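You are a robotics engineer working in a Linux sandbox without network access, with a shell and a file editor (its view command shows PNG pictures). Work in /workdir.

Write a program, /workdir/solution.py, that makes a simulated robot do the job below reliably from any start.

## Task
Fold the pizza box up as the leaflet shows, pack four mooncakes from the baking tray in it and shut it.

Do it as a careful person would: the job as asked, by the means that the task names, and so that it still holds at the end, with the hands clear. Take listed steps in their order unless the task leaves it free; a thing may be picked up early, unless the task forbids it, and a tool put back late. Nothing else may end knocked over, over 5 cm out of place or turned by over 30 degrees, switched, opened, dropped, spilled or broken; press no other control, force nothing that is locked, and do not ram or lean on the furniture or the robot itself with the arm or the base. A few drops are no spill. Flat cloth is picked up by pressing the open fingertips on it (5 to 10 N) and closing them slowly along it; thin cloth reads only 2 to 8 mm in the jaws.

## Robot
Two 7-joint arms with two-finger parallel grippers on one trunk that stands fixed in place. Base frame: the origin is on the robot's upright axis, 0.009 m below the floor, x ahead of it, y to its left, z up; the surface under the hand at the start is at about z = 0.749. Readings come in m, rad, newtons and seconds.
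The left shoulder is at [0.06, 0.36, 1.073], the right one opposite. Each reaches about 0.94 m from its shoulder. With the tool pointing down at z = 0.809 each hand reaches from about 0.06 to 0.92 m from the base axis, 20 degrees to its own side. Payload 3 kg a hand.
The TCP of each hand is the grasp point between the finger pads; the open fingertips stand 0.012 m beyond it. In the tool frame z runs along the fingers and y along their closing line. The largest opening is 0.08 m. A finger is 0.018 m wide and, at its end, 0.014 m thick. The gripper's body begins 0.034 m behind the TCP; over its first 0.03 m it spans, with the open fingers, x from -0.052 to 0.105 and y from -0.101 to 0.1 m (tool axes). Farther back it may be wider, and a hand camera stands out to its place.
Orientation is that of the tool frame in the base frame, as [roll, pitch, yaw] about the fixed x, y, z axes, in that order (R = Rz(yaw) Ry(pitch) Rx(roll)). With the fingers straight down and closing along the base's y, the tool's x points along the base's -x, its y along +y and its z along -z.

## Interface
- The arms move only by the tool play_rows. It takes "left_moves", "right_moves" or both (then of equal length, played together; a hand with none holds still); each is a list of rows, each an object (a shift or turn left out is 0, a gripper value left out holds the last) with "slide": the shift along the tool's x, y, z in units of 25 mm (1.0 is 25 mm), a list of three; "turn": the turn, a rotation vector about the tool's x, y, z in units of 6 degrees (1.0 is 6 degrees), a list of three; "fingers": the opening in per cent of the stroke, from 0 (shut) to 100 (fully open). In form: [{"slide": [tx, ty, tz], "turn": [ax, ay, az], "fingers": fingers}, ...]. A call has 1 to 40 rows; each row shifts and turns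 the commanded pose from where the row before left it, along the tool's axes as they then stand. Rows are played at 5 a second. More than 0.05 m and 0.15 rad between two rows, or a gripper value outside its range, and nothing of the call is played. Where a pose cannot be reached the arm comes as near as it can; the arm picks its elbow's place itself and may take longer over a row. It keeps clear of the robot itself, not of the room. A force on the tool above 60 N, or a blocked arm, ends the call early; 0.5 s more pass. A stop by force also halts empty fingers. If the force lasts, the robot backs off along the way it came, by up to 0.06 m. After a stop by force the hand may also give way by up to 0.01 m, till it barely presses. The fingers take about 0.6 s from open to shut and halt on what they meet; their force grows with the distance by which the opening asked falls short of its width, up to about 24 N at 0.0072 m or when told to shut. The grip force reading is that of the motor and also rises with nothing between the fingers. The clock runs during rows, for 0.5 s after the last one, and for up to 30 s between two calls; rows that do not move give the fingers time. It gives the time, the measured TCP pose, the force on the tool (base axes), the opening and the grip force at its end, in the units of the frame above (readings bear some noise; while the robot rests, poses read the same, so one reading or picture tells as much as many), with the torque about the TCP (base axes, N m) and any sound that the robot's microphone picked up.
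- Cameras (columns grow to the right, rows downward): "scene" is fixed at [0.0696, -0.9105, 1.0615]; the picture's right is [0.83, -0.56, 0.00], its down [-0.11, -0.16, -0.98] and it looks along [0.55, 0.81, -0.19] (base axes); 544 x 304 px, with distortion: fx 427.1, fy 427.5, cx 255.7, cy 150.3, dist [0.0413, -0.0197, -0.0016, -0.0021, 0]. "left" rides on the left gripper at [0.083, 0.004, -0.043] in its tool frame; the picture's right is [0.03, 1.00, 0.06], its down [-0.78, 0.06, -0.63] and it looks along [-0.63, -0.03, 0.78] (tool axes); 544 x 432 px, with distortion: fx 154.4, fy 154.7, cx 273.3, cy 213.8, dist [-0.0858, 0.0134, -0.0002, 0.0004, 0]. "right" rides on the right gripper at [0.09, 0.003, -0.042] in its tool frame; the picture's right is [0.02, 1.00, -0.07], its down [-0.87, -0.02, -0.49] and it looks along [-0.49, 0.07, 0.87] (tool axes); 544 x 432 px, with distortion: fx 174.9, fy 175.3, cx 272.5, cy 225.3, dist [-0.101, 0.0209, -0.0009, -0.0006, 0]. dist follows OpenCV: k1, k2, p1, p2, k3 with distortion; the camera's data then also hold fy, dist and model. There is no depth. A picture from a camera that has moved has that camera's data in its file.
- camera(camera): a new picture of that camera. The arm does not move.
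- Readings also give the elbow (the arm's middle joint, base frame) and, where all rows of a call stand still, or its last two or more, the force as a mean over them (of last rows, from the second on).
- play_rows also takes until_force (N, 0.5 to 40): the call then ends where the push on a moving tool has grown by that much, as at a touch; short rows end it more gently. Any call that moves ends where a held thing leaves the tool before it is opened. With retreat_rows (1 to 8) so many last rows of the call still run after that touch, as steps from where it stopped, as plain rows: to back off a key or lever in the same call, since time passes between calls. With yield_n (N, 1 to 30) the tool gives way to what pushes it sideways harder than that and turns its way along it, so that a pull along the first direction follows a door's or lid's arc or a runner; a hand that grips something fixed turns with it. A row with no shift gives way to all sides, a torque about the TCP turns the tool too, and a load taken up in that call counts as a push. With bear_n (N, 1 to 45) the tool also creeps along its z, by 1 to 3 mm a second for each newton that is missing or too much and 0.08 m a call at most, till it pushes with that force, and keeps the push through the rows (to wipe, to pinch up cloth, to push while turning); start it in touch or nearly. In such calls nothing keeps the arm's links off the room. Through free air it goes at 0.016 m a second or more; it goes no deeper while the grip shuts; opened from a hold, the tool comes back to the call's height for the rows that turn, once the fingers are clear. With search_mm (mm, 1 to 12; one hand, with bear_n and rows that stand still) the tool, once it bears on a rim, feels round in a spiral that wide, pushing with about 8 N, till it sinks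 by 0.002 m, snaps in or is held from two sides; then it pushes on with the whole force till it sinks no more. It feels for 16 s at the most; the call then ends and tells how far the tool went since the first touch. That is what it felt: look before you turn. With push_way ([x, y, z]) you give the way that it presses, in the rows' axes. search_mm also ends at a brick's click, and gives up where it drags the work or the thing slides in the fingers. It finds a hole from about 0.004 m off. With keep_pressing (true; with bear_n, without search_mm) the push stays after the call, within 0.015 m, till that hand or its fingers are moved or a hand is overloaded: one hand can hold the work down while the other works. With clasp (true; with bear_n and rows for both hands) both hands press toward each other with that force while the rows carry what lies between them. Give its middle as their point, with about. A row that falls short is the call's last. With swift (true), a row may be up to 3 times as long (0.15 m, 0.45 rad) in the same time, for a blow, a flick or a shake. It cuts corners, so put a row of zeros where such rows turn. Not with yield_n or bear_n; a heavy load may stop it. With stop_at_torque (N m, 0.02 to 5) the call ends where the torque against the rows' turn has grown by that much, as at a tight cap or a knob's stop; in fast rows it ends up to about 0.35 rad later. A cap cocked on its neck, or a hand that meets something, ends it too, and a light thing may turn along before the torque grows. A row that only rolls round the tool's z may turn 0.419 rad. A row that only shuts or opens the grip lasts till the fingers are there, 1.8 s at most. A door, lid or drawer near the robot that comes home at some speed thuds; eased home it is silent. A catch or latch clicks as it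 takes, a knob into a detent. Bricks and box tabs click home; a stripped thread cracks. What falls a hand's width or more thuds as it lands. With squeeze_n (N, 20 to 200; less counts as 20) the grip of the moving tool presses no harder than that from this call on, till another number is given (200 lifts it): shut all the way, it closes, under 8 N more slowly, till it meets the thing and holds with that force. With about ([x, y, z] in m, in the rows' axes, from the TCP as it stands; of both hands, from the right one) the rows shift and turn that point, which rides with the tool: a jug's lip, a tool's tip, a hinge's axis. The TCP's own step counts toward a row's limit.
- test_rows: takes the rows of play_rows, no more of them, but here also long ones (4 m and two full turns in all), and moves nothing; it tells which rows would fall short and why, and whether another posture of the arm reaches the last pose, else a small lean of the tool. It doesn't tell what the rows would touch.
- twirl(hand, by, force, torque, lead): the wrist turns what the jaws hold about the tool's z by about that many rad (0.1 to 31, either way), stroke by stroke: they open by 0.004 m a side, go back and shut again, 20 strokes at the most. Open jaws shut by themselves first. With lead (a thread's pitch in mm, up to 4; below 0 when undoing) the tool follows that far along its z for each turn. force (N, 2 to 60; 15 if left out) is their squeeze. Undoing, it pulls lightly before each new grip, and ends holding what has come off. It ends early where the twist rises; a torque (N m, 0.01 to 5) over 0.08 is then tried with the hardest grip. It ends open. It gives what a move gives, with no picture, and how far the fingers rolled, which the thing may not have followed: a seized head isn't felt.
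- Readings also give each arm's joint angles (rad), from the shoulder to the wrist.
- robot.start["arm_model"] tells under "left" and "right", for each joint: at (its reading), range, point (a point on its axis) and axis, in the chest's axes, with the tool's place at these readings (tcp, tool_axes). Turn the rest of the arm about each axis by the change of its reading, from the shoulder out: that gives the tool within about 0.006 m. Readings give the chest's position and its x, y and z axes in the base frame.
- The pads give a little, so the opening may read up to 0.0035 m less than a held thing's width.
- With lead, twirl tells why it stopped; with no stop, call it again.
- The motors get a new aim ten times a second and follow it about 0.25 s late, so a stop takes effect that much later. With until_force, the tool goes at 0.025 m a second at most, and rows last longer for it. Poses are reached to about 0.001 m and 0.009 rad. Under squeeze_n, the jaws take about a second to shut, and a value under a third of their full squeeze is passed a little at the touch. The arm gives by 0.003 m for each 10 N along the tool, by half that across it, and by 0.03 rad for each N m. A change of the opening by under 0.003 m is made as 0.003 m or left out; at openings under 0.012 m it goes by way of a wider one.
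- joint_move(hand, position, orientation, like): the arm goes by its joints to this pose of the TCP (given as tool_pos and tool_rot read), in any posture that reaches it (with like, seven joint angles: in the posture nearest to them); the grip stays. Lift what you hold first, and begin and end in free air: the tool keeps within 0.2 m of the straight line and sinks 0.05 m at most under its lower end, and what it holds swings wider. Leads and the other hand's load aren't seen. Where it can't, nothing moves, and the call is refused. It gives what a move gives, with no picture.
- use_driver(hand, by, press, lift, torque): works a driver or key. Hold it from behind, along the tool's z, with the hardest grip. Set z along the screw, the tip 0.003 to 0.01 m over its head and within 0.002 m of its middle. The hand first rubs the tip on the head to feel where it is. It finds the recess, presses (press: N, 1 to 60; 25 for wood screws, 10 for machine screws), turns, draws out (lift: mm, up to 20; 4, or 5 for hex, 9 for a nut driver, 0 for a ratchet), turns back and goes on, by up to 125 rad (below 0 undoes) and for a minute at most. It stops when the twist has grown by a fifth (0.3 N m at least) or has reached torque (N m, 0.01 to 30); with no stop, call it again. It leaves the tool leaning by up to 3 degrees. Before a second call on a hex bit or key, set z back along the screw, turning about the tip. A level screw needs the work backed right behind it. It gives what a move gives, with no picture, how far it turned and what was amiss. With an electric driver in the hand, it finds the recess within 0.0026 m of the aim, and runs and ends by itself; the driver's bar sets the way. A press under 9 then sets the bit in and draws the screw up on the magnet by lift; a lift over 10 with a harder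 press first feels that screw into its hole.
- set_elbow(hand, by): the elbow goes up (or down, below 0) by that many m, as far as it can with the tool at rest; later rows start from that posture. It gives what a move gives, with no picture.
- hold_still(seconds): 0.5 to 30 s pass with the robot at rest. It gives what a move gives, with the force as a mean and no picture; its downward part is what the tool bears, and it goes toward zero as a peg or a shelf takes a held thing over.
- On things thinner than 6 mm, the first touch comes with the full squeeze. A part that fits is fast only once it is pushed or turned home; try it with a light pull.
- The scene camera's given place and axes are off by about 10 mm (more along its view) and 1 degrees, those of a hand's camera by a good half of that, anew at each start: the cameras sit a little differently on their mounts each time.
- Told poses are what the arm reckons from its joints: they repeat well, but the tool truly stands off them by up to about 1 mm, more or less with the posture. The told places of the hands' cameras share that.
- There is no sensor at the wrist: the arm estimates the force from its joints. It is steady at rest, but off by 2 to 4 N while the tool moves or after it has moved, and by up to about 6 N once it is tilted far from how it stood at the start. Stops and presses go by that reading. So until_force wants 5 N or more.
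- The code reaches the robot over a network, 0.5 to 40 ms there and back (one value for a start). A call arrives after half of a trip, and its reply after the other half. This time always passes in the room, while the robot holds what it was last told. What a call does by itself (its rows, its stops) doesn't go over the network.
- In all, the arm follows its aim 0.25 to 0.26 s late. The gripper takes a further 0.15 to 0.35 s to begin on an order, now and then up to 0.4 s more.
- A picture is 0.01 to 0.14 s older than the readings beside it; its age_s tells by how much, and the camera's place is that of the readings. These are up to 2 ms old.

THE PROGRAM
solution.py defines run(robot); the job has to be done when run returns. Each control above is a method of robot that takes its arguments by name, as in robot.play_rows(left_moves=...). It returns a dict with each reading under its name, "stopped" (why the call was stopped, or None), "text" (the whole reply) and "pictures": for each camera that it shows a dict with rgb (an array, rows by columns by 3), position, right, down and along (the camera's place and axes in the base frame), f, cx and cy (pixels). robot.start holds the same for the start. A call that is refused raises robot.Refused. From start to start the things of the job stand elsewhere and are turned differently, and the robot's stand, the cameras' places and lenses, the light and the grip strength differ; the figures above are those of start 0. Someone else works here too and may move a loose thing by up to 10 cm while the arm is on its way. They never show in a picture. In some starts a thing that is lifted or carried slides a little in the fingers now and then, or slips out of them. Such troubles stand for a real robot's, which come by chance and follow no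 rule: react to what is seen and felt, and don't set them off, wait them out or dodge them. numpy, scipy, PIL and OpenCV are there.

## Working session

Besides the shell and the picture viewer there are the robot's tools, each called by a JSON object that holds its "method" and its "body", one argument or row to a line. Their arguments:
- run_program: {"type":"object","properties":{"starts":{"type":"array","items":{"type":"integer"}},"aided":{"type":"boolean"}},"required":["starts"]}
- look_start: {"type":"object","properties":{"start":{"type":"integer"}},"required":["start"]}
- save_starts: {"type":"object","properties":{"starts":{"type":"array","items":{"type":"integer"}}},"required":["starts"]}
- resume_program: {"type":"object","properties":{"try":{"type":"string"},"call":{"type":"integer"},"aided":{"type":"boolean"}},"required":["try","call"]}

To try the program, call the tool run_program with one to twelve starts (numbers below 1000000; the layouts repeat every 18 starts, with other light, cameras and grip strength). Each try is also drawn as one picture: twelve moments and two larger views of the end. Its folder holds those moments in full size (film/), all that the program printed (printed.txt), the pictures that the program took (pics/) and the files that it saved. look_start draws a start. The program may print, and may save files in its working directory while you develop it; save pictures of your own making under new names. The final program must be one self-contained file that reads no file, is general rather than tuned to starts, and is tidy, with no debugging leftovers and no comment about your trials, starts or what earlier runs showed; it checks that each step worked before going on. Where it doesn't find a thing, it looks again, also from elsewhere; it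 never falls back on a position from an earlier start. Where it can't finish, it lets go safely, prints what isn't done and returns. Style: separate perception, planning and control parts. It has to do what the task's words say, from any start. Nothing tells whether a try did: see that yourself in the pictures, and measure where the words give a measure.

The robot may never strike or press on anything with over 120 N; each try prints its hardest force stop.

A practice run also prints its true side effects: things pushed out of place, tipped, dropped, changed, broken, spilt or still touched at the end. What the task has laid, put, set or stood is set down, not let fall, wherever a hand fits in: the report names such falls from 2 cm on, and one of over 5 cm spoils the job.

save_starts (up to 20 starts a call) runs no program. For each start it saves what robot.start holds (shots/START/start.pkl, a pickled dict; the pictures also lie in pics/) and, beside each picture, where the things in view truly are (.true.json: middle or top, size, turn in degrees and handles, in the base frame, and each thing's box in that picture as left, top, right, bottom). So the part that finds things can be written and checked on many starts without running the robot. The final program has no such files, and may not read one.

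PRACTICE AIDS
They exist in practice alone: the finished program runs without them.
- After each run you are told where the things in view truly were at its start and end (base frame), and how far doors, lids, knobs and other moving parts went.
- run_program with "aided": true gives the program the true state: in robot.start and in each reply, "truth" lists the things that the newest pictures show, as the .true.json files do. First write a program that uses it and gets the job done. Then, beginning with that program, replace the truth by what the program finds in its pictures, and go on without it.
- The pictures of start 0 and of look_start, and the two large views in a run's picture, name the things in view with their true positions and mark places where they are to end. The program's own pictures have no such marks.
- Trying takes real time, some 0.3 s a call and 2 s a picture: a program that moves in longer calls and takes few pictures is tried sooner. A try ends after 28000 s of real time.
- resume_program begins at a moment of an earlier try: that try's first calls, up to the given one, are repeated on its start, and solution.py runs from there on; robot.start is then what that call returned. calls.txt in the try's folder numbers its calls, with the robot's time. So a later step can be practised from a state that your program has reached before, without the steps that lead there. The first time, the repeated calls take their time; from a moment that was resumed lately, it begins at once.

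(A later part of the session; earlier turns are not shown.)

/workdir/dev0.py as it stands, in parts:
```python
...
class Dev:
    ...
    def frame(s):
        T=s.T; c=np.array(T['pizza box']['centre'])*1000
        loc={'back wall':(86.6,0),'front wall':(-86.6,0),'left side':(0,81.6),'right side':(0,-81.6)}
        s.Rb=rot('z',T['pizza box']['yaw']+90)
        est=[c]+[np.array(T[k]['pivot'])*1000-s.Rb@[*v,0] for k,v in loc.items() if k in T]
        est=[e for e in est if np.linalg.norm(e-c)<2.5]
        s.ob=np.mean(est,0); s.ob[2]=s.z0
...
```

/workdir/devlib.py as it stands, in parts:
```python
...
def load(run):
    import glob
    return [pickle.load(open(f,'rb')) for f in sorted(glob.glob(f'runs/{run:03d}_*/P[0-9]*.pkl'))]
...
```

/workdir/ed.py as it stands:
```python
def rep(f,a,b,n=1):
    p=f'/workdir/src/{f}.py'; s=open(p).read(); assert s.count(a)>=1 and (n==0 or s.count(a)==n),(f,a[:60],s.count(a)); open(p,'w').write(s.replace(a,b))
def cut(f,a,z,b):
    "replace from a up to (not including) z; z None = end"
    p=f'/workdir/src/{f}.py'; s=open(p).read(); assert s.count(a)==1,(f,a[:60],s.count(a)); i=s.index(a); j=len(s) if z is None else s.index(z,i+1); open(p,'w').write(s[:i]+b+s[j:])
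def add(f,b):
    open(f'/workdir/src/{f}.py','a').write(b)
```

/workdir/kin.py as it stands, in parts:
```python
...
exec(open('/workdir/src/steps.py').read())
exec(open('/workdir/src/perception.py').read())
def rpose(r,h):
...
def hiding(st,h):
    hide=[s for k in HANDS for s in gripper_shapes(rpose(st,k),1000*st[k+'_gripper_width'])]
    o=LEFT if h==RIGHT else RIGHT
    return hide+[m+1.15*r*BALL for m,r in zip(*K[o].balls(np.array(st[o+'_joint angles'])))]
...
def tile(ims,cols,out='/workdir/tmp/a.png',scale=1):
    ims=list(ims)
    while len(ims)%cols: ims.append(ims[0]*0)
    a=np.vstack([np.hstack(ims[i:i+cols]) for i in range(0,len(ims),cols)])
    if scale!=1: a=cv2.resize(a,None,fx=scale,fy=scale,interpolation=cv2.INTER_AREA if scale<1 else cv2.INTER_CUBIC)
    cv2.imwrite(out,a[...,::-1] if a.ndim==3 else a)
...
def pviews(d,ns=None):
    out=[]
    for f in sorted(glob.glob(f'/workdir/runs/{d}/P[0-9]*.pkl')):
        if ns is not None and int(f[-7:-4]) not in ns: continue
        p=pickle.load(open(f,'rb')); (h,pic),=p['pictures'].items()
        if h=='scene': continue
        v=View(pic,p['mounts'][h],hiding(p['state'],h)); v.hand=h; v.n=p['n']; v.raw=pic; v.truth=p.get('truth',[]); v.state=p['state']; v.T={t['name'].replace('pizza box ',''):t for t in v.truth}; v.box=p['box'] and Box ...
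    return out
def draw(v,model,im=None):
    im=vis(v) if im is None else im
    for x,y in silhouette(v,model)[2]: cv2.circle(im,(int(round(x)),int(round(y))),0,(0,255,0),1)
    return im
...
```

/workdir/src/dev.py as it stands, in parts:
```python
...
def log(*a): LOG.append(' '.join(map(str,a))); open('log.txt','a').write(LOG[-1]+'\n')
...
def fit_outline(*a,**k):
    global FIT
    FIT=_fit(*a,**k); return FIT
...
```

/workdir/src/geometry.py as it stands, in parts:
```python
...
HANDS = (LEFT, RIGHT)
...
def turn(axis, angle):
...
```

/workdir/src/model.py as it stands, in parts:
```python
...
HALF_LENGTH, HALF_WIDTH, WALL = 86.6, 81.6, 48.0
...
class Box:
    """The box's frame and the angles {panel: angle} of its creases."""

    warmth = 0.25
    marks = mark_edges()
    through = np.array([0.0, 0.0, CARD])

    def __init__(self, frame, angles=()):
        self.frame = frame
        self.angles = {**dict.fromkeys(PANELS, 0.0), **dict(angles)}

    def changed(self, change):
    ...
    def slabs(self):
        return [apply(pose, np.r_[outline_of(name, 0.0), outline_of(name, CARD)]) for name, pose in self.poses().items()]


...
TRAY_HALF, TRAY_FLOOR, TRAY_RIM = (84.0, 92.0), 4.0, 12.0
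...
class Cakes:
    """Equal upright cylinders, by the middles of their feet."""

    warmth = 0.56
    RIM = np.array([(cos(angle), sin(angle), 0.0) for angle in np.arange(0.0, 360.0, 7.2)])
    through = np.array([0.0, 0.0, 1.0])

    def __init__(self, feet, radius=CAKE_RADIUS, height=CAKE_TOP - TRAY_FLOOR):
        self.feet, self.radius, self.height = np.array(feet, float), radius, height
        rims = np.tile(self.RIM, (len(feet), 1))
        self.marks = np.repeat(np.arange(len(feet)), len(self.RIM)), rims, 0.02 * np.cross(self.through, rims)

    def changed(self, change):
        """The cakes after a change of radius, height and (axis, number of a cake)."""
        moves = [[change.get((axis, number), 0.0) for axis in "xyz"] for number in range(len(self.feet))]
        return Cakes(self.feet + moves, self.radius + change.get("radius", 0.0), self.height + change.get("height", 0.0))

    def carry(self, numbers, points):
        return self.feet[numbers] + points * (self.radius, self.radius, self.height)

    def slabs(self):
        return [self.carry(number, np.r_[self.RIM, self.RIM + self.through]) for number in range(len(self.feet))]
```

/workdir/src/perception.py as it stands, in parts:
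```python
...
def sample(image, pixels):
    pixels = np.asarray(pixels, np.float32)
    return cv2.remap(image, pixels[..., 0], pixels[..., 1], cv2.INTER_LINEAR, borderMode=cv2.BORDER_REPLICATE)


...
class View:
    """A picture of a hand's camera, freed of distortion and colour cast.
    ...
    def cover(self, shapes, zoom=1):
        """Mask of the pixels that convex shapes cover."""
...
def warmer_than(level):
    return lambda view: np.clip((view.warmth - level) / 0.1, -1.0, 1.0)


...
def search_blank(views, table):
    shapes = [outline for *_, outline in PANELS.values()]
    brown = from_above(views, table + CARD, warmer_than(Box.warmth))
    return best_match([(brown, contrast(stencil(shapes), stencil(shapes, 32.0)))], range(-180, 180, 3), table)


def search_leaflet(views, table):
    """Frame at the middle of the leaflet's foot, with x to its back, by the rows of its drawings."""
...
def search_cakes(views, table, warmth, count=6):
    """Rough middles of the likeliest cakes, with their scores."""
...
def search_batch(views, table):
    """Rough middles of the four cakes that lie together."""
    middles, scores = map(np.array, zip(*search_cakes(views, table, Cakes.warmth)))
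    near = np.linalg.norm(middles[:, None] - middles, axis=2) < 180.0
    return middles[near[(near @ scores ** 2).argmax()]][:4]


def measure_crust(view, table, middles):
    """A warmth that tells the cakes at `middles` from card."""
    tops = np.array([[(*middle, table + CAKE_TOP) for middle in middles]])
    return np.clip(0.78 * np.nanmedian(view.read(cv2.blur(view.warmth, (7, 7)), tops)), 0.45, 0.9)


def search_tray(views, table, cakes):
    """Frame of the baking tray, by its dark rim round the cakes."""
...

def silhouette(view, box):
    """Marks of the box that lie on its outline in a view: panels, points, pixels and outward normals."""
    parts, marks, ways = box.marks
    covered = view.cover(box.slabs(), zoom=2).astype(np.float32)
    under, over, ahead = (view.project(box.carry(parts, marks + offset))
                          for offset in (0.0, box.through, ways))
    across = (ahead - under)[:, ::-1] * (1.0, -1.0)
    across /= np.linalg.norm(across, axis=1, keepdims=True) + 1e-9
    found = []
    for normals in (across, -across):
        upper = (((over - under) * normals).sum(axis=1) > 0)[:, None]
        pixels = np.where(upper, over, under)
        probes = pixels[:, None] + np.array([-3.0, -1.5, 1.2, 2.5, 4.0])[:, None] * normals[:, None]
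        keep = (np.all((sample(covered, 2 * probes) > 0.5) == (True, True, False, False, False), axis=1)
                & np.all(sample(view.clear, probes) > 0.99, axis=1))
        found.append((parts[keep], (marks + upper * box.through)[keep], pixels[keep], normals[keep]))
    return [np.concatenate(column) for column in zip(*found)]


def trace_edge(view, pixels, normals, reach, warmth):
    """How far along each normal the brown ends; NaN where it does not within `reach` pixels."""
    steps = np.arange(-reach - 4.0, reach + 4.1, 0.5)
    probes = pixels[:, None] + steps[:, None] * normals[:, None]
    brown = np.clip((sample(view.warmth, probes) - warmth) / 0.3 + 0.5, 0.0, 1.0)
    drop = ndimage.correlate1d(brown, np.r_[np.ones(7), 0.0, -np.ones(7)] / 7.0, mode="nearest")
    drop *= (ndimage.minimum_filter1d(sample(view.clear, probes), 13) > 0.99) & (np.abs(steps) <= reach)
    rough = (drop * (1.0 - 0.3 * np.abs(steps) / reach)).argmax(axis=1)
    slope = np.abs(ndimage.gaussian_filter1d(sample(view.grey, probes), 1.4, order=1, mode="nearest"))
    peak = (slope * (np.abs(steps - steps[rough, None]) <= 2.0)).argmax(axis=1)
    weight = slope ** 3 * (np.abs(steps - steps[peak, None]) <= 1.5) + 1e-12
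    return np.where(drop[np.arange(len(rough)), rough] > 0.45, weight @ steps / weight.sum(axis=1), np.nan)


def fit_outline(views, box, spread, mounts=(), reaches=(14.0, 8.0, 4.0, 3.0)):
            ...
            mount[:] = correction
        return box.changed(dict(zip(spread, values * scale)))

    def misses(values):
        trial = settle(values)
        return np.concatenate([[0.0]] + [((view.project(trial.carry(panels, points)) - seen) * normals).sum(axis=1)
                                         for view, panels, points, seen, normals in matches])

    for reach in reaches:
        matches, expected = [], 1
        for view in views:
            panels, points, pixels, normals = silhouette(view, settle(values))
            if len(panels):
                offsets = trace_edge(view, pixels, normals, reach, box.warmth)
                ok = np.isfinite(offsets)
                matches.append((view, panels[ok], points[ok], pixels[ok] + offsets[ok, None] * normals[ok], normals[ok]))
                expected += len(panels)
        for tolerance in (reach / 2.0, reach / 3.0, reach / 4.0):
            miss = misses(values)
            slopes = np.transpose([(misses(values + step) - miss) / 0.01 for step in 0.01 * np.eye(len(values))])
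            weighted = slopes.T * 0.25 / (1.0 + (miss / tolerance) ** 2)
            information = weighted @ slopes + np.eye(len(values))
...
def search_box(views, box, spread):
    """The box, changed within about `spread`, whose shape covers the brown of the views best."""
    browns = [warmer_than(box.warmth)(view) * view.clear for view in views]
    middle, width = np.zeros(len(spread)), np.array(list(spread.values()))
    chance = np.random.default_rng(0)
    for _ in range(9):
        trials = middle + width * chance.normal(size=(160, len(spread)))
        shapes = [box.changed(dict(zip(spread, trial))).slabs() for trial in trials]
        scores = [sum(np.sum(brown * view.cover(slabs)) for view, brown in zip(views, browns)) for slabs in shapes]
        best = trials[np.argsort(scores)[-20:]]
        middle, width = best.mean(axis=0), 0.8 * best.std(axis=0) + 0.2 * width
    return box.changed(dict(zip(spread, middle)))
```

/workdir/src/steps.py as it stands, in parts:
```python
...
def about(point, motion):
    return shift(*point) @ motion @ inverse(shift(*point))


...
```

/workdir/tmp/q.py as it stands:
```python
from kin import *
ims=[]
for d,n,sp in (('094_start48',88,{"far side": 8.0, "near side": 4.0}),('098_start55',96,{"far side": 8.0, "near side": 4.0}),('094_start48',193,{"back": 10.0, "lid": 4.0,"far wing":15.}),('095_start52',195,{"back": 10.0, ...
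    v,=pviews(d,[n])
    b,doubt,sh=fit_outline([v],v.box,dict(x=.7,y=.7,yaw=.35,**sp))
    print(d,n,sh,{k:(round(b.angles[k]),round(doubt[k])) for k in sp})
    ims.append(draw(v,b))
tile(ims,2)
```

View /workdir/tmp/a.png

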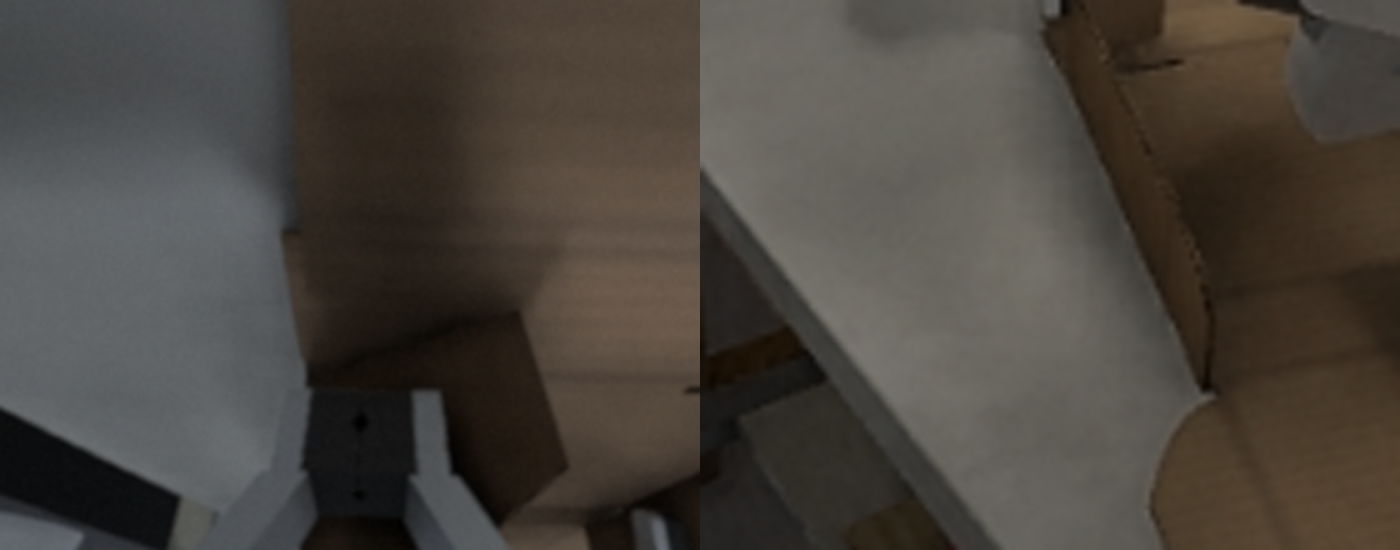

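```bash
cd /workdir && sed -i "s/'095_start52',195/'095_start52',192/" tmp/q.py && ./q tmp/q.py
```

```text
094_start48 88 0.42857142857142855 {'far side': (17, 4), 'near side': (63, 4)}
098_start55 96 0.6056338028169014 {'far side': (18, 2), 'near side': (63, 4)}
094_start48 193 0.5507246376811594 {'back': (32, 3), 'lid': (1, 4), 'far wing': (48, 4)}
095_start52 192 0.508833922261484 {'back': (32, 3), 'lid': (1, 4), 'far wing': (51, 15)}
```

View /workdir/tmp/a.png

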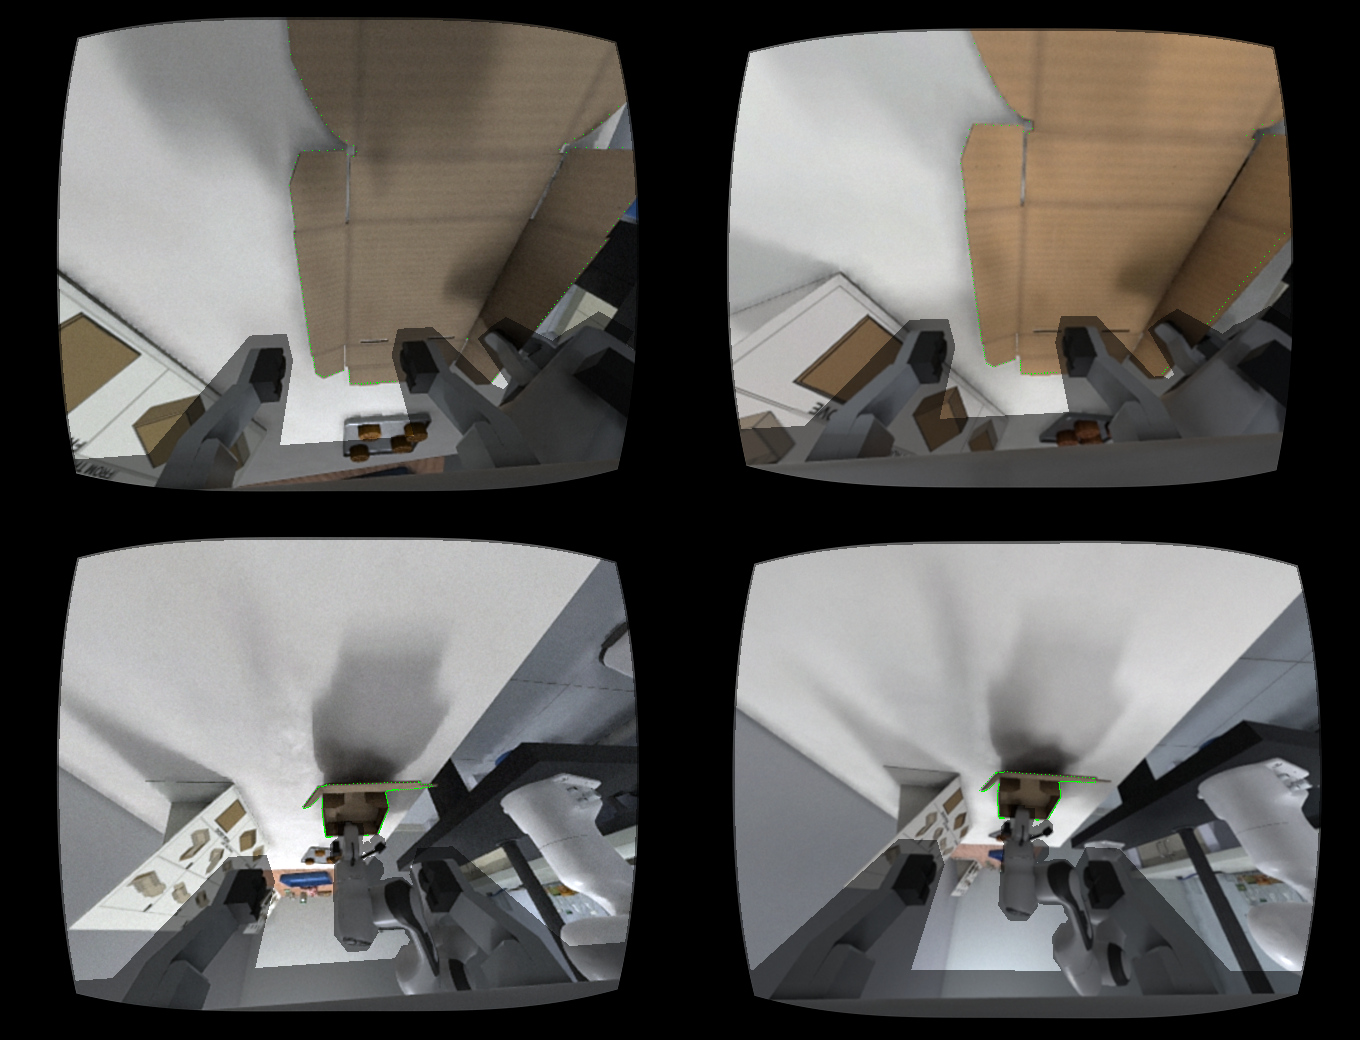

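```bash
cd /workdir && cat > tmp/q.py <<'EOF'
from kin import *
import os
for d in sorted(x for x in os.listdir('runs') if x[:3] in('094','095','098')):
    ns=[int(l.split()[0]) for l in open(f'runs/{d}/log.txt') if ' LOOK ' in l]
    V=[v for v in pviews(d,set(ns)|{n-1 for n in ns}) if v.box]
    out={h:[] for h in HANDS}
    for v in V:
        c=v.cover(v.box.slabs()); m=(cv2.erode(c,np.ones((5,5)))>0)&(v.clear>0)
        if m.sum()>50: out[v.hand].append(np.median(v.warmth[m]))
    print(d,*[h[0]+' '+' '.join('%d'%(100*x) for x in out[h]) for h in HANDS],sep=' | ')
EOF
./q tmp/q.py
```

```text
094_start26 | l 33 33 34 34 43 36 38 37 41 42 42 | r 40 39 39 35 41 40 49 51 56 43 43 43 42 58 60
094_start30 | l 31 32 31 32 38 35 34 34 36 38 40 | r 36 35 35 35 36 35 40 39 49 36 36 36 36 48 49
094_start42 | l 35 33 32 34 42 35 35 38 37 37 40 | r 42 39 39 40 40 40 45 47 54 41 43 44 44 51 52
094_start48 | l 33 32 31 32 49 38 39 39 40 42 41 | r 26 27 27 26 26 27 28 31 38 29 28 31 29 37 37
094_start49 | l 40 41 41 41 42 50 45 46 47 47 49 51 | r 47 45 47 47 47 46 47 53 54 68 50 51 50 52 67 68
094_start50 | l 39 36 37 39 54 44 46 45 48 49 47 | r 42 42 42 45 45 44 46 49 61 44 46 45 45 64 65
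094_start51 | l 45 45 45 44 59 56 54 59 61 61 56 | r 40 41 43 40 40 41 48 50 58 41 44 43 44 62 62
094_start52 | l 33 34 33 | r 31 31 31 32
095_start52 | l 33 34 33 34 42 38 37 38 39 39 41 | r 31 31 31 31 31 31 30 35 41 33 32 32 32 43 42
095_start53 | l 47 45 47 46 71 54 54 54 55 61 56 | r 46 47 47 45 47 46 52 52 66 49 49 49 53 63 64
095_start54 | l  | r 
095_start55 | l 37 37 37 38 41 | r 48 47 48 48
095_start56 | l 49 48 49 49 71 55 60 57 60 63 62 | r 46 46 47 47 47 47 59 60 66 49 48 50 52 66 66
095_start57 | l 42 43 42 43 50 47 47 47 50 49 53 | r 39 41 40 40 40 40 43 44 53 42 42 42 43 53 53
095_start58 | l 48 48 46 48 56 52 53 53 54 56 57 | r 50 50 49 48 50 50 57 59 69 52 52 54 54 72 72
095_start59 | l 35 35 35 36 41 39 39 39 41 42 44 | r 31 32 31 32 32 32 33 35 40 33 32 35 34 43 42
095_start60 | l 29 27 29 29 40 32 32 33 33 35 34 | r 35 33 34 33 35 34 38 37 44 35 34 36 36 43 43
095_start61 | l 46 45 46 47 56 54 54 56 58 58 57 | r 53 53 55 53 51 52 62 65 77 55 55 54 55 73 78
095_start63 | l 38 38 40 39 51 45 44 47 48 49 48 | r 39 40 39 39 39 39 46 45 53 40 42 40 42 50 51
095_start64 | l 40 40 40 41 55 47 48 49 52 54 52 | r 55 53 56 55 54 54 64 63 82 58 56 59 62 77 78
098_start54 | l 38 37 38 37 36 38 47 39 42 41 43 43 42 43 | r 32 31 35 34 32 33 34 34 30 31 35 34 33 35 34 38 38
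098_start55 | l 37 36 37 37 | r 47 47 48 47
098_start57 | l 44 43 42 43 51 47 46 48 50 52 45 53 | r 39 39 40 39 41 41 45 43 53 42 42 42 42 55 54
098_start58 | l 48 47 47 47 57 52 51 54 55 58 49 58 | r 50 50 49 48 48 50 56 57 69 53 54 55 53 69 73
```

```bash
cd /workdir && cat > tmp/q.py <<'EOF'
from ed import *
rep('perception','''def trace_edge(view, pixels, normals, reach, warmth):
    """How far along each normal the brown ends; NaN where it does not within `reach` pixels."""
    steps = np.arange(-reach - 4.0, reach + 4.1, 0.5)
    probes = pixels[:, None] + steps[:, None] * normals[:, None]
    brown = np.clip((sample(view.warmth, probes) - warmth) / 0.3 + 0.5, 0.0, 1.0)
    drop = ndimage.correlate1d(brown, np.r_''','''def trace_edge(view, brown, pixels, normals, reach):
    """How far along each normal the brown ends; NaN where it does not within `reach` pixels."""
    steps = np.arange(-reach - 4.0, reach + 4.1, 0.5)
    probes = pixels[:, None] + steps[:, None] * normals[:, None]
    drop = ndimage.correlate1d(sample(brown, probes), np.r_''')
rep('perception','''def silhouette(view, box):''','''def brown_like(view, thing):
    """Image that runs from 0 on grey things to 1 on what is as brown as the thing shows in the view."""
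    least, most = thing.warmth
    level = np.median(np.r_[least, view.warmth[view.cover(thing.slabs()) * view.clear > 0]])
    return np.clip((view.warmth / np.float32(np.clip(level, least, most)) - 0.22) / 0.65, 0.0, 1.0)


def silhouette(view, box):''')
rep('perception','''    for reach in reaches:
        matches, expected = [], 1
        for view in views:
''','''    browns = [brown_like(view, box) for view in views]
    for reach in reaches:
        matches, expected = [], 1
        for view, brown in zip(views, browns):
''')
rep('perception','trace_edge(view, pixels, normals, reach, box.warmth)','trace_edge(view, brown, pixels, normals, reach)')
rep('perception','[warmer_than(box.warmth)(view) * view.clear for view in views]','[(brown_like(view, box) - 0.5) * view.clear for view in views]')
rep('perception','warmer_than(Box.warmth))','warmer_than(Box.warmth[0]))')
rep('perception','search_cakes(views, table, Cakes.warmth)','search_cakes(views, table, Cakes.warmth[0])')
rep('model','warmth = 0.25','warmth = (0.17, 0.46)')
rep('model','warmth = 0.56','warmth = (0.5, 1.05)')
EOF
./q tmp/q.py; cat > tmp/sv.py <<'EOF'
from kin import *
import os,sys,time
sat=float(sys.argv[1])
def desat(pic):
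    a=pic['rgb'].astype(float)+1; g=np.exp(np.log(a).mean(axis=2,keepdims=True)); return {**pic,'rgb':(g*(a/g)**sat-1).clip(0,255).round().astype('uint8')}
for d in sorted(x for x in os.listdir('runs') if x[:3] in sys.argv[2:] and x not in('094_start52','095_start54','095_start55')):
    n=pickle.load(open(f'runs/{d}/mark_1.pkl','rb')); z=n['table']
    M={h:np.zeros(6) for h in HANDS}
    V=pviews(d,range(n['n']+1)); T={}
    for v in V: T.update(v.T)
    C=np.array([t['centre'] for t in V[-1].truth if t['name']=='mooncake'])*1000
    V=[View(desat(v.raw),M[v.hand],hiding(v.state,v.hand)) for v in V]
    f0,s0=search_blank(V[:-12],740.); above=V[-1]; V=V[-12:-1]
    f1,s1=search_blank(V,z); box,_,sh=fit_outline(V,Box(f1),dict(x=20,y=20,yaw=5),list(M.values()))
    e=lambda f,k:np.linalg.norm(f[:2,3]-np.array(T[k]['centre'][:2])*1000)
    L,sl=search_leaflet(V,z); cakes=search_batch(V,z); tray,st=search_tray([above],z,cakes)
    print(d[4:],'rough %.2f e%.0f all %.2f e%.0f share %.2f e%.1f leaf %.2f e%.0f tray %.2f e%.0f crust %.2f'%(s0,e(f0,'pizza box'),s1,e(f1,'pizza box'),sh,e(box.frame,'pizza box'),sl,np.linalg.norm((L-n['scene'][1])[:2,3]),st,e(tray,'baking tray'),measure_crust(above,z,cakes)),'cakes',*['%.0f'%np.linalg.norm(C[:,:2]-c,axis=1).min() for c in cakes],'|',*['%.2f'%s for _,s in search_cakes(V,z,Cakes.warmth[0])],flush=True)
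EOF
(./q tmp/sv.py 1 094 095 098 > tmp/s1.txt &  ./q tmp/sv.py 0.7 094 095 098 > tmp/s2.txt; wait); cat tmp/s1.txt; echo; cat tmp/s2.txt
```

```text
start26 rough 0.86 e10 all 0.90 e3 share 1.00 e0.5 leaf 0.70 e0 tray 0.52 e5 crust 0.69 cakes 6 1 2 3 | 0.58 0.58 0.58 0.52 0.39 0.38
start30 rough 0.86 e8 all 0.89 e2 share 0.99 e0.6 leaf 0.61 e0 tray 0.43 e19 crust 0.70 cakes 2 2 4 2 | 0.74 0.73 0.71 0.68 0.23 0.22
start42 rough 0.67 e7 all 0.90 e3 share 0.98 e0.2 leaf 0.67 e4 tray 0.53 e5 crust 0.56 cakes 2 2 1 1 | 0.76 0.72 0.72 0.70 0.38 0.32
start48 rough 0.82 e4 all 0.88 e3 share 1.00 e0.9 leaf 0.68 e0 tray 0.41 e14 crust 0.90 cakes 2 2 2 4 | 0.74 0.72 0.68 0.66 0.22 0.21
start49 rough 0.87 e8 all 0.90 e3 share 0.96 e1.6 leaf 0.67 e0 tray 0.46 e4 crust 0.62 cakes 3 1 2 3 | 0.73 0.72 0.71 0.71 0.23 0.22
start50 rough 0.85 e7 all 0.86 e4 share 0.99 e1.1 leaf 0.66 e0 tray 0.46 e10 crust 0.65 cakes 2 4 4 4 | 0.61 0.61 0.60 0.52 0.30 0.28
start51 rough 0.72 e3 all 0.89 e3 share 0.99 e0.3 leaf 0.69 e0 tray 0.58 e2 crust 0.86 cakes 2 2 1 2 | 0.77 0.75 0.70 0.69 0.25 0.24
start52 rough 0.84 e21 all 0.90 e4 share 0.99 e0.6 leaf 0.66 e0 tray 0.56 e0 crust 0.82 cakes 4 3 4 1 | 0.65 0.64 0.62 0.56 0.22 0.21
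start53 rough 0.63 e7 all 0.86 e5 share 0.99 e1.0 leaf 0.69 e0 tray 0.39 e15 crust 0.90 cakes 2 4 3 4 | 0.69 0.67 0.64 0.61 0.35 0.31
start56 rough 0.64 e4 all 0.87 e5 share 0.99 e1.5 leaf 0.66 e0 tray 0.47 e16 crust 0.90 cakes 4 4 5 6 | 0.64 0.61 0.61 0.58 0.37 0.22
start57 rough 0.86 e9 all 0.89 e1 share 0.89 e1.7 leaf 0.67 e0 tray 0.62 e5 crust 0.90 cakes 5 3 2 4 | 0.67 0.66 0.66 0.60 0.36 0.35
start58 rough 0.64 e6 all 0.92 e3 share 0.97 e0.9 leaf 0.70 e0 tray 0.53 e3 crust 0.78 cakes 2 2 4 3 | 0.75 0.73 0.68 0.67 0.43 0.38
start59 rough 0.73 e5 all 0.88 e1 share 0.99 e1.0 leaf 0.64 e0 tray 0.42 e17 crust 0.90 cakes 3 5 7 7 | 0.61 0.60 0.58 0.54 0.31 0.30
start60 rough 0.60 e6 all 0.90 e4 share 0.97 e0.2 leaf 0.68 e0 tray 0.51 e5 crust 0.77 cakes 2 1 2 1 | 0.74 0.73 0.72 0.71 0.40 0.35
start61 rough 0.68 e19 all 0.85 e8 share 0.99 e1.0 leaf 0.68 e0 tray 0.63 e5 crust 0.90 cakes 1 1 0 2 | 0.66 0.65 0.64 0.63 0.37 0.34
start63 rough 0.82 e12 all 0.90 e3 share 1.00 e0.8 leaf 0.71 e0 tray 0.63 e6 crust 0.74 cakes 2 0 1 2 | 0.69 0.69 0.63 0.55 0.39 0.30
start64 rough 0.83 e3 all 0.85 e3 share 1.00 e0.4 leaf 0.68 e0 tray 0.48 e9 crust 0.77 cakes 6 11 9 8 | 0.52 0.51 0.51 0.50 0.31 0.29
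start54 rough 0.88 e5 all 0.89 e3 share 0.99 e0.3 leaf 0.63 e0 tray 0.61 e7 crust 0.65 cakes 4 1 1 3 | 0.73 0.73 0.66 0.65 0.28 0.27
start55 rough 0.76 e8 all 0.92 e2 share 0.99 e0.6 leaf 0.66 e0 tray 0.60 e4 crust 0.57 cakes 2 0 1 3 | 0.63 0.60 0.59 0.51 0.34 0.27
start57 rough 0.86 e4 all 0.90 e1 share 0.89 e1.1 leaf 0.67 e0 tray 0.62 e5 crust 0.89 cakes 2 3 4 4 | 0.66 0.65 0.65 0.59 0.36 0.35
start58 rough 0.64 e6 all 0.92 e3 share 0.97 e0.6 leaf 0.70 e0 tray 0.53 e3 crust 0.81 cakes 2 2 4 3 | 0.74 0.73 0.68 0.67 0.43 0.38

start26 rough 0.84 e10 all 0.79 e3 share 1.00 e0.5 leaf 0.64 e0 tray 0.52 e5 crust 0.48 cakes 0 1 2 1 | 0.64 0.64 0.62 0.59 0.20 0.19
start30 rough 0.68 e8 all 0.73 e2 share 0.99 e0.6 leaf 0.49 e4 tray 0.43 e19 crust 0.49 cakes 4 2 2 2 | 0.71 0.70 0.69 0.68 0.23 0.22
start42 rough 0.65 e7 all 0.82 e1 share 0.98 e0.2 leaf 0.65 e4 tray 0.51 e5 crust 0.45 cakes 4 6 7 9 | 0.52 0.49 0.45 0.37 0.23 0.23
start48 rough 0.52 e4 all 0.60 e3 share 1.00 e0.9 leaf 0.58 e0 tray 0.42 e14 crust 0.80 cakes 2 2 2 4 | 0.76 0.73 0.71 0.69 0.22 0.21
start49 rough 0.86 e8 all 0.89 e3 share 0.96 e1.6 leaf 0.57 e4 tray 0.46 e4 crust 0.45 cakes 5 5 6 9 | 0.60 0.58 0.56 0.47 0.22 0.21
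start50 rough 0.83 e7 all 0.84 e4 share 0.99 e1.2 leaf 0.56 e0 tray 0.46 e10 crust 0.45 cakes 4 0 4 0 | 0.59 0.58 0.54 0.53 0.29 0.26
start51 rough 0.72 e3 all 0.88 e3 share 0.99 e0.3 leaf 0.58 e0 tray 0.57 e2 crust 0.61 cakes 4 2 1 2 | 0.76 0.73 0.69 0.69 0.22 0.21
start52 rough 0.69 e21 all 0.70 e4 share 0.99 e0.6 leaf 0.54 e0 tray 0.56 e0 crust 0.58 cakes 1 2 1 1 | 0.68 0.63 0.60 0.59 0.22 0.21
start53 rough 0.62 e7 all 0.87 e5 share 0.99 e1.0 leaf 0.59 e4 tray 0.39 e13 crust 0.73 cakes 2 1 1 1 | 0.70 0.69 0.68 0.63 0.28 0.22
start56 rough 0.63 e4 all 0.88 e5 share 0.99 e1.5 leaf 0.56 e0 tray 0.48 e16 crust 0.84 cakes 4 4 5 1 | 0.67 0.65 0.65 0.62 0.22 0.21
start57 rough 0.85 e9 all 0.88 e1 share 0.89 e1.7 leaf 0.61 e0 tray 0.62 e5 crust 0.64 cakes 5 2 3 2 | 0.71 0.69 0.69 0.65 0.24 0.22
start58 rough 0.63 e10 all 0.91 e3 share 0.97 e0.9 leaf 0.64 e0 tray 0.53 e3 crust 0.55 cakes 2 4 2 3 | 0.74 0.71 0.71 0.67 0.26 0.22
start59 rough 0.53 e5 all 0.73 e1 share 0.99 e1.0 leaf 0.55 e6 tray 0.42 e17 crust 0.61 cakes 3 3 1 2 | 0.63 0.61 0.60 0.56 0.25 0.21
start60 rough 0.45 e6 all 0.68 e4 share 0.98 e0.2 leaf 0.57 e0 tray 0.51 e5 crust 0.55 cakes 2 3 2 1 | 0.75 0.73 0.73 0.71 0.22 0.21
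start61 rough 0.67 e19 all 0.84 e11 share 0.99 e1.0 leaf 0.66 e4 tray 0.63 e5 crust 0.68 cakes 1 0 1 2 | 0.69 0.68 0.66 0.63 0.26 0.25
start63 rough 0.79 e12 all 0.86 e3 share 1.00 e0.8 leaf 0.64 e0 tray 0.63 e6 crust 0.52 cakes 2 6 1 2 | 0.68 0.68 0.65 0.57 0.21 0.21
start64 rough 0.82 e3 all 0.84 e7 share 1.00 e0.4 leaf 0.62 e0 tray 0.48 e9 crust 0.55 cakes 4 8 9 6 | 0.56 0.55 0.55 0.53 0.20 0.19
start54 rough 0.80 e5 all 0.77 e3 share 0.99 e0.3 leaf 0.55 e0 tray 0.61 e7 crust 0.46 cakes 1 1 4 6 | 0.59 0.59 0.53 0.46 0.28 0.21
start55 rough 0.73 e12 all 0.89 e2 share 0.99 e0.6 leaf 0.55 e0 tray 0.60 e4 crust 0.45 cakes 2 18 3 4 | 0.47 0.45 0.43 0.41 0.27 0.22
start57 rough 0.85 e4 all 0.89 e3 share 0.89 e1.1 leaf 0.60 e0 tray 0.62 e5 crust 0.63 cakes 3 2 5 2 | 0.70 0.68 0.68 0.64 0.25 0.22
start58 rough 0.63 e10 all 0.91 e3 share 0.97 e0.6 leaf 0.63 e0 tray 0.53 e3 crust 0.57 cakes 2 2 4 3 | 0.74 0.72 0.71 0.68 0.28 0.22
```

```bash
cd /workdir && cat > tmp/lv.py <<'EOF'
from kin import *
import os,sys,re,collections
sat=float(sys.argv[1])
AB=dict(zip('LS RS LFE RFE FW WT IW LBE RBE BW LID LW RW FL'.split(),['far side','near side','far front ear','near front ear','front','top','inner','far back ear','near back ear','back','lid','far wing','near wing','flap']))
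def desat(pic):
    a=pic['rgb'].astype(float)+1; g=np.exp(np.log(a).mean(axis=2,keepdims=True)); return {**pic,'rgb':(g*(a/g)**sat-1).clip(0,255).round().astype('uint8')}
def re_(v):
    w=View(desat(v.raw),v.mount,hiding(v.state,v.hand)); w.box=v.box; w.truth=v.truth; return w
S=collections.defaultdict(list)
for d in sorted(x for x in os.listdir('runs') if x[:3] in sys.argv[2:] and x not in('094_start52','095_start54','095_start55')):
    N=sorted(int(f[-7:-4]) for f in glob.glob(f'runs/{d}/P[0-9]*.pkl')); c=0
    for l in open(f'runs/{d}/log.txt'):
        if l.startswith('=='): st=int(l.split()[1]);k=0
        elif ' LOOK ' in l:
            k+=1; n=int(l.split()[0])
            if st==13 and k>1 or st==1: continue
            V=[re_(v) for v in pviews(d,[n-3] if n-3 in N and st in (3,9) else [n-1,n])]
            b=V[0].box
            if b.angles['far wing']>110: b.angles['far wing']=51
            S[st,k].append(fit_outline(V,b,dict(x=1,y=1,yaw=.5,**{AB[a]:8. for a in re.findall(r'(\w+)=',l)}))[2])
        elif ' CAKES ' in l:
            c+=1
            if c==2:
                n=int(l.split()[0]); V=[re_(v) for v in pviews(d,[x for x in N if x<=n][-3:])]
                T=[t for t in V[0].truth if t['name']=='mooncake']; z=V[0].box.frame[2,3]+TRAY_FLOOR
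                C=Cakes([(t['centre'][0]*1000+2,t['centre'][1]*1000-2,z) for t in T])
                F,_,sh=fit_outline(V,C,{**{(a,i):5. for a in 'xy' for i in range(len(T))},'radius':2.,'height':2.})
                print(d,l.split()[2:5],'new %.2f D%.1f h%.1f'%(sh,2*F.radius,F.height),T[0]['size'],flush=True)
for k,v in S.items(): print(k,np.sort(v)[:4],'%.2f'%np.median(v))
EOF
(./q tmp/lv.py 1 094 095 098 > tmp/s1.txt &  ./q tmp/lv.py 0.7 094 095 098 > tmp/s2.txt; wait); cat tmp/s1.txt; echo; cut -d']' -f2 tmp/s2.txt | head -20 | cut -c1-22 | paste -sd' '; tail -18 tmp/s2.txt
```

```text
094_start26 ['0.85', 'D50.4', 'h18.4'] new 0.86 D50.5 h18.3 [0.051, 0.051, 0.022]
094_start30 ['0.77', 'D45.0', 'h17.6'] new 0.78 D45.2 h17.5 [0.045, 0.045, 0.022]
094_start42 ['0.79', 'D44.4', 'h19.7'] new 0.80 D44.9 h19.4 [0.045, 0.045, 0.023]
094_start48 ['0.78', 'D44.8', 'h18.6'] new 0.78 D44.8 h18.5 [0.045, 0.045, 0.022]
094_start49 ['0.69', 'D46.6', 'h19.6'] new 0.69 D46.7 h19.7 [0.048, 0.048, 0.021]
094_start50 ['0.75', 'D51.0', 'h18.7'] new 0.75 D51.1 h18.6 [0.051, 0.051, 0.023]
094_start51 ['0.75', 'D44.8', 'h18.6'] new 0.76 D44.8 h18.5 [0.045, 0.045, 0.022]
095_start52 ['0.75', 'D49.3', 'h20.1'] new 0.75 D49.4 h20.1 [0.05, 0.05, 0.024]
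095_start53 ['0.80', 'D47.5', 'h19.9'] new 0.79 D47.5 h19.9 [0.048, 0.048, 0.023]
095_start56 ['0.75', 'D49.0', 'h18.4'] new 0.74 D49.1 h18.3 [0.05, 0.05, 0.021]
095_start57 ['0.61', 'D50.5', 'h16.4'] new 0.61 D50.5 h16.4 [0.049, 0.049, 0.022]
095_start58 ['0.76', 'D44.6', 'h18.7'] new 0.76 D44.6 h18.8 [0.046, 0.046, 0.022]
095_start59 ['0.76', 'D50.4', 'h19.4'] new 0.77 D50.4 h19.4 [0.051, 0.051, 0.024]
095_start60 ['0.75', 'D44.0', 'h21.1'] new 0.75 D44.2 h20.9 [0.045, 0.045, 0.023]
095_start61 ['0.72', 'D48.0', 'h18.7'] new 0.71 D48.0 h18.7 [0.048, 0.048, 0.022]
095_start63 ['0.85', 'D48.5', 'h15.6'] new 0.85 D48.5 h15.5 [0.048, 0.048, 0.021]
095_start64 ['0.70', 'D51.3', 'h20.7'] new 0.72 D51.3 h20.7 [0.052, 0.052, 0.023]
098_start54 ['0.74', 'D46.2', 'h20.0'] new 0.75 D46.3 h20.2 [0.047, 0.047, 0.023]
098_start57 ['0.64', 'D50.3', 'h16.5'] new 0.65 D50.3 h16.4 [0.049, 0.049, 0.022]
098_start58 ['0.76', 'D44.8', 'h18.4'] new 0.77 D44.8 h18.4 [0.046, 0.046, 0.022]
(2, 1) [0.83 0.86 0.94 0.94] 0.98
(3, 1) [0.56 0.56 0.57 0.57] 0.62
(4, 1) [0.88 0.9  0.93 0.95] 0.98
(6, 1) [0.68 0.68 0.75 0.76] 0.81
(7, 1) [0.85 0.88 0.89 0.9 ] 0.95
(7, 2) [0.86 0.91 0.92 0.94] 0.99
(9, 1) [0.74 0.77 0.77 0.79] 0.88
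(10, 1) [0.77 0.77 0.82 0.83] 0.91
(10, 2) [0.84 0.85 0.85 0.87] 0.93
(11, 1) [0.81 0.9  0.9  0.92] 0.97
(11, 2) [0.88 0.9  0.93 0.94] 0.96
(11, 3) [0.77 0.82 0.83 0.87] 0.97
(11, 4) [0.87 0.88 0.89 0.91] 0.95
(12, 1) [0.73 0.77 0.82 0.86] 0.92
(13, 1) [0.86 0.89 0.9  0.92] 0.96
(14, 1) [0.37 0.62 0.65 0.86] 0.94
(15, 1) [0.95 0.95 0.97 0.97] 0.98
(2, 2) [0.97] 0.97

 new 0.85 D50.5 h18.2   new 0.77 D45.2 h17.4   new 0.78 D44.8 h19.5   new 0.79 D44.7 h18.4   new 0.68 D46.7 h19.6   new 0.74 D51.1 h18.6   new 0.77 D44.8 h18.5   new 0.74 D49.2 h20.1   new 0.80 D47.4 h19.4   new 0.73 D48.7 h17.8   new 0.61 D50.5 h16.1   new 0.76 D44.8 h18.5   new 0.77 D50.5 h19.3   new 0.73 D44.1 h20.9   new 0.69 D47.6 h18.4   new 0.86 D48.5 h15.5   new 0.73 D51.4 h20.6   new 0.74 D46.4 h19.9   new 0.66 D50.5 h16.2   new 0.80 D45.1 h17.9 
(2, 1) [0.83 0.86 0.93 0.94] 0.98
(3, 1) [0.56 0.57 0.58 0.58] 0.61
(4, 1) [0.88 0.9  0.93 0.93] 0.98
(6, 1) [0.66 0.75 0.76 0.77] 0.80
(7, 1) [0.86 0.89 0.9  0.9 ] 0.95
(7, 2) [0.87 0.91 0.92 0.94] 0.99
(9, 1) [0.76 0.76 0.78 0.8 ] 0.87
(10, 1) [0.76 0.77 0.83 0.83] 0.91
(10, 2) [0.81 0.84 0.85 0.85] 0.92
(11, 1) [0.81 0.9  0.9  0.93] 0.97
(11, 2) [0.88 0.9  0.93 0.93] 0.96
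(11, 3) [0.79 0.82 0.85 0.87] 0.97
(11, 4) [0.87 0.88 0.89 0.91] 0.96
(12, 1) [0.77 0.77 0.81 0.86] 0.92
(13, 1) [0.86 0.9  0.9  0.91] 0.96
(14, 1) [0.37 0.62 0.65 0.85] 0.95
(15, 1) [0.95 0.96 0.97 0.97] 0.98
(2, 2) [0.97] 0.97
```

```bash
cd /workdir && cat > tmp/q.py <<'EOF'
from kin import *
import os
ims=[]
for d in sorted(x for x in os.listdir('runs') if x[:3] in('094','095','098') and x not in('094_start52','095_start54','095_start55')):
    N=sorted(int(f[-7:-4]) for f in glob.glob(f'runs/{d}/P[0-9]*.pkl'))
    for l in open(f'runs/{d}/log.txt'):
        if l.startswith('=='): st=int(l.split()[1])
        elif ' LOOK ' in l and st in(3,14):
            n=int(l.split()[0]); V=pviews(d,[n-3] if n-3 in N and st==3 else [n-1,n])
            if st==14:
                b,_,sh=fit_outline(V,V[0].box,dict(x=3,y=3,yaw=1.5,back=10,lid=4))
                if sh<0.8: print(d,sh,l); ims.append(draw(V[-1],b)[170:430,170:510])
            else:
                b0=V[0].box; b1=Box(b0.frame@about((0,HALF_WIDTH,0),turn('x',-2)),b0.angles)
                o=[]
                for bb,sp in ((b0,{'near side':4}),(b0,{'near side':4,'z':2,'roll':2}),(b0,{'near side':4,'z':2,'roll':2,'back':2,'front':2}),(b1,{'near side':4})):
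                    b,_,sh=fit_outline(V,bb,{**dict(x=.7,y=.7,yaw=.35),'far side':8,**sp}); o.append('%.2f %.0f %.0f'%(sh,b.angles['far side'],b.angles['near side']))
                print(d,o)
                if d=='098_start55': big=draw(V[0],b)[20:410,250:590]
ims=[cv2.resize(i,(680,520)) for i in ims[:3]]+[cv2.resize(big,(680,520))]
tile(ims,2)
EOF
./q tmp/q.py
```

```text
094_start26 ['0.60 17 63', '0.92 16 63', '0.93 17 63', '0.91 19 63']
094_start30 ['0.59 18 63', '0.90 16 63', '0.92 19 63', '0.83 20 67']
094_start42 ['0.56 18 63', '0.89 15 63', '0.90 16 63', '0.86 20 72']
094_start48 ['0.62 18 64', '0.91 14 63', '0.92 16 63', '0.87 21 81']
094_start49 ['0.56 18 63', '0.95 16 63', '0.95 19 63', '0.84 21 70']
094_start50 ['0.58 19 63', '0.93 17 63', '0.94 19 63', '0.89 21 67']
094_start51 ['0.59 19 63', '0.93 16 63', '0.93 17 63', '0.89 21 66']
095_start52 ['0.61 18 63', '0.93 18 63', '0.96 20 63', '0.96 21 70']
095_start53 ['0.58 18 63', '0.91 15 63', '0.90 17 63', '0.89 20 64']
095_start56 ['0.68 19 63', '0.91 16 63', '0.90 18 63', '0.90 21 63']
095_start57 ['0.66 20 63', '0.91 16 63', '0.92 19 63', '0.72 22 62']
095_start58 ['0.67 18 62', '0.91 15 63', '0.92 16 63', '0.81 21 81']
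095_start59 ['0.65 19 63', '0.96 16 63', '0.95 19 63', '0.90 21 67']
095_start60 ['0.66 17 63', '0.91 15 63', '0.91 16 63', '0.81 19 66']
095_start61 ['0.61 16 63', '0.93 15 63', '0.92 16 63', '0.94 19 68']
095_start63 ['0.58 18 63', '0.93 16 63', '0.94 19 63', '0.85 20 63']
095_start64 ['0.63 21 63', '0.90 20 63', '0.96 23 63', '0.88 24 65']
098_start54 ['0.63 18 63', '0.98 16 63', '0.99 18 63', '0.92 21 69']
098_start55 ['0.61 18 63', '0.92 16 63', '0.95 21 63', '0.87 21 67']
098_start57 ['0.69 19 63', '0.92 17 63', '0.92 19 63', '0.79 21 63']
098_start57 0.6926829268292682 436 LOOK 0.69 #-3,2,0 y0 BW=34(?)±1 LID=8(?)±1

098_start58 ['0.58 18 63', '0.89 16 63', '0.89 18 63', '0.83 21 72']
```

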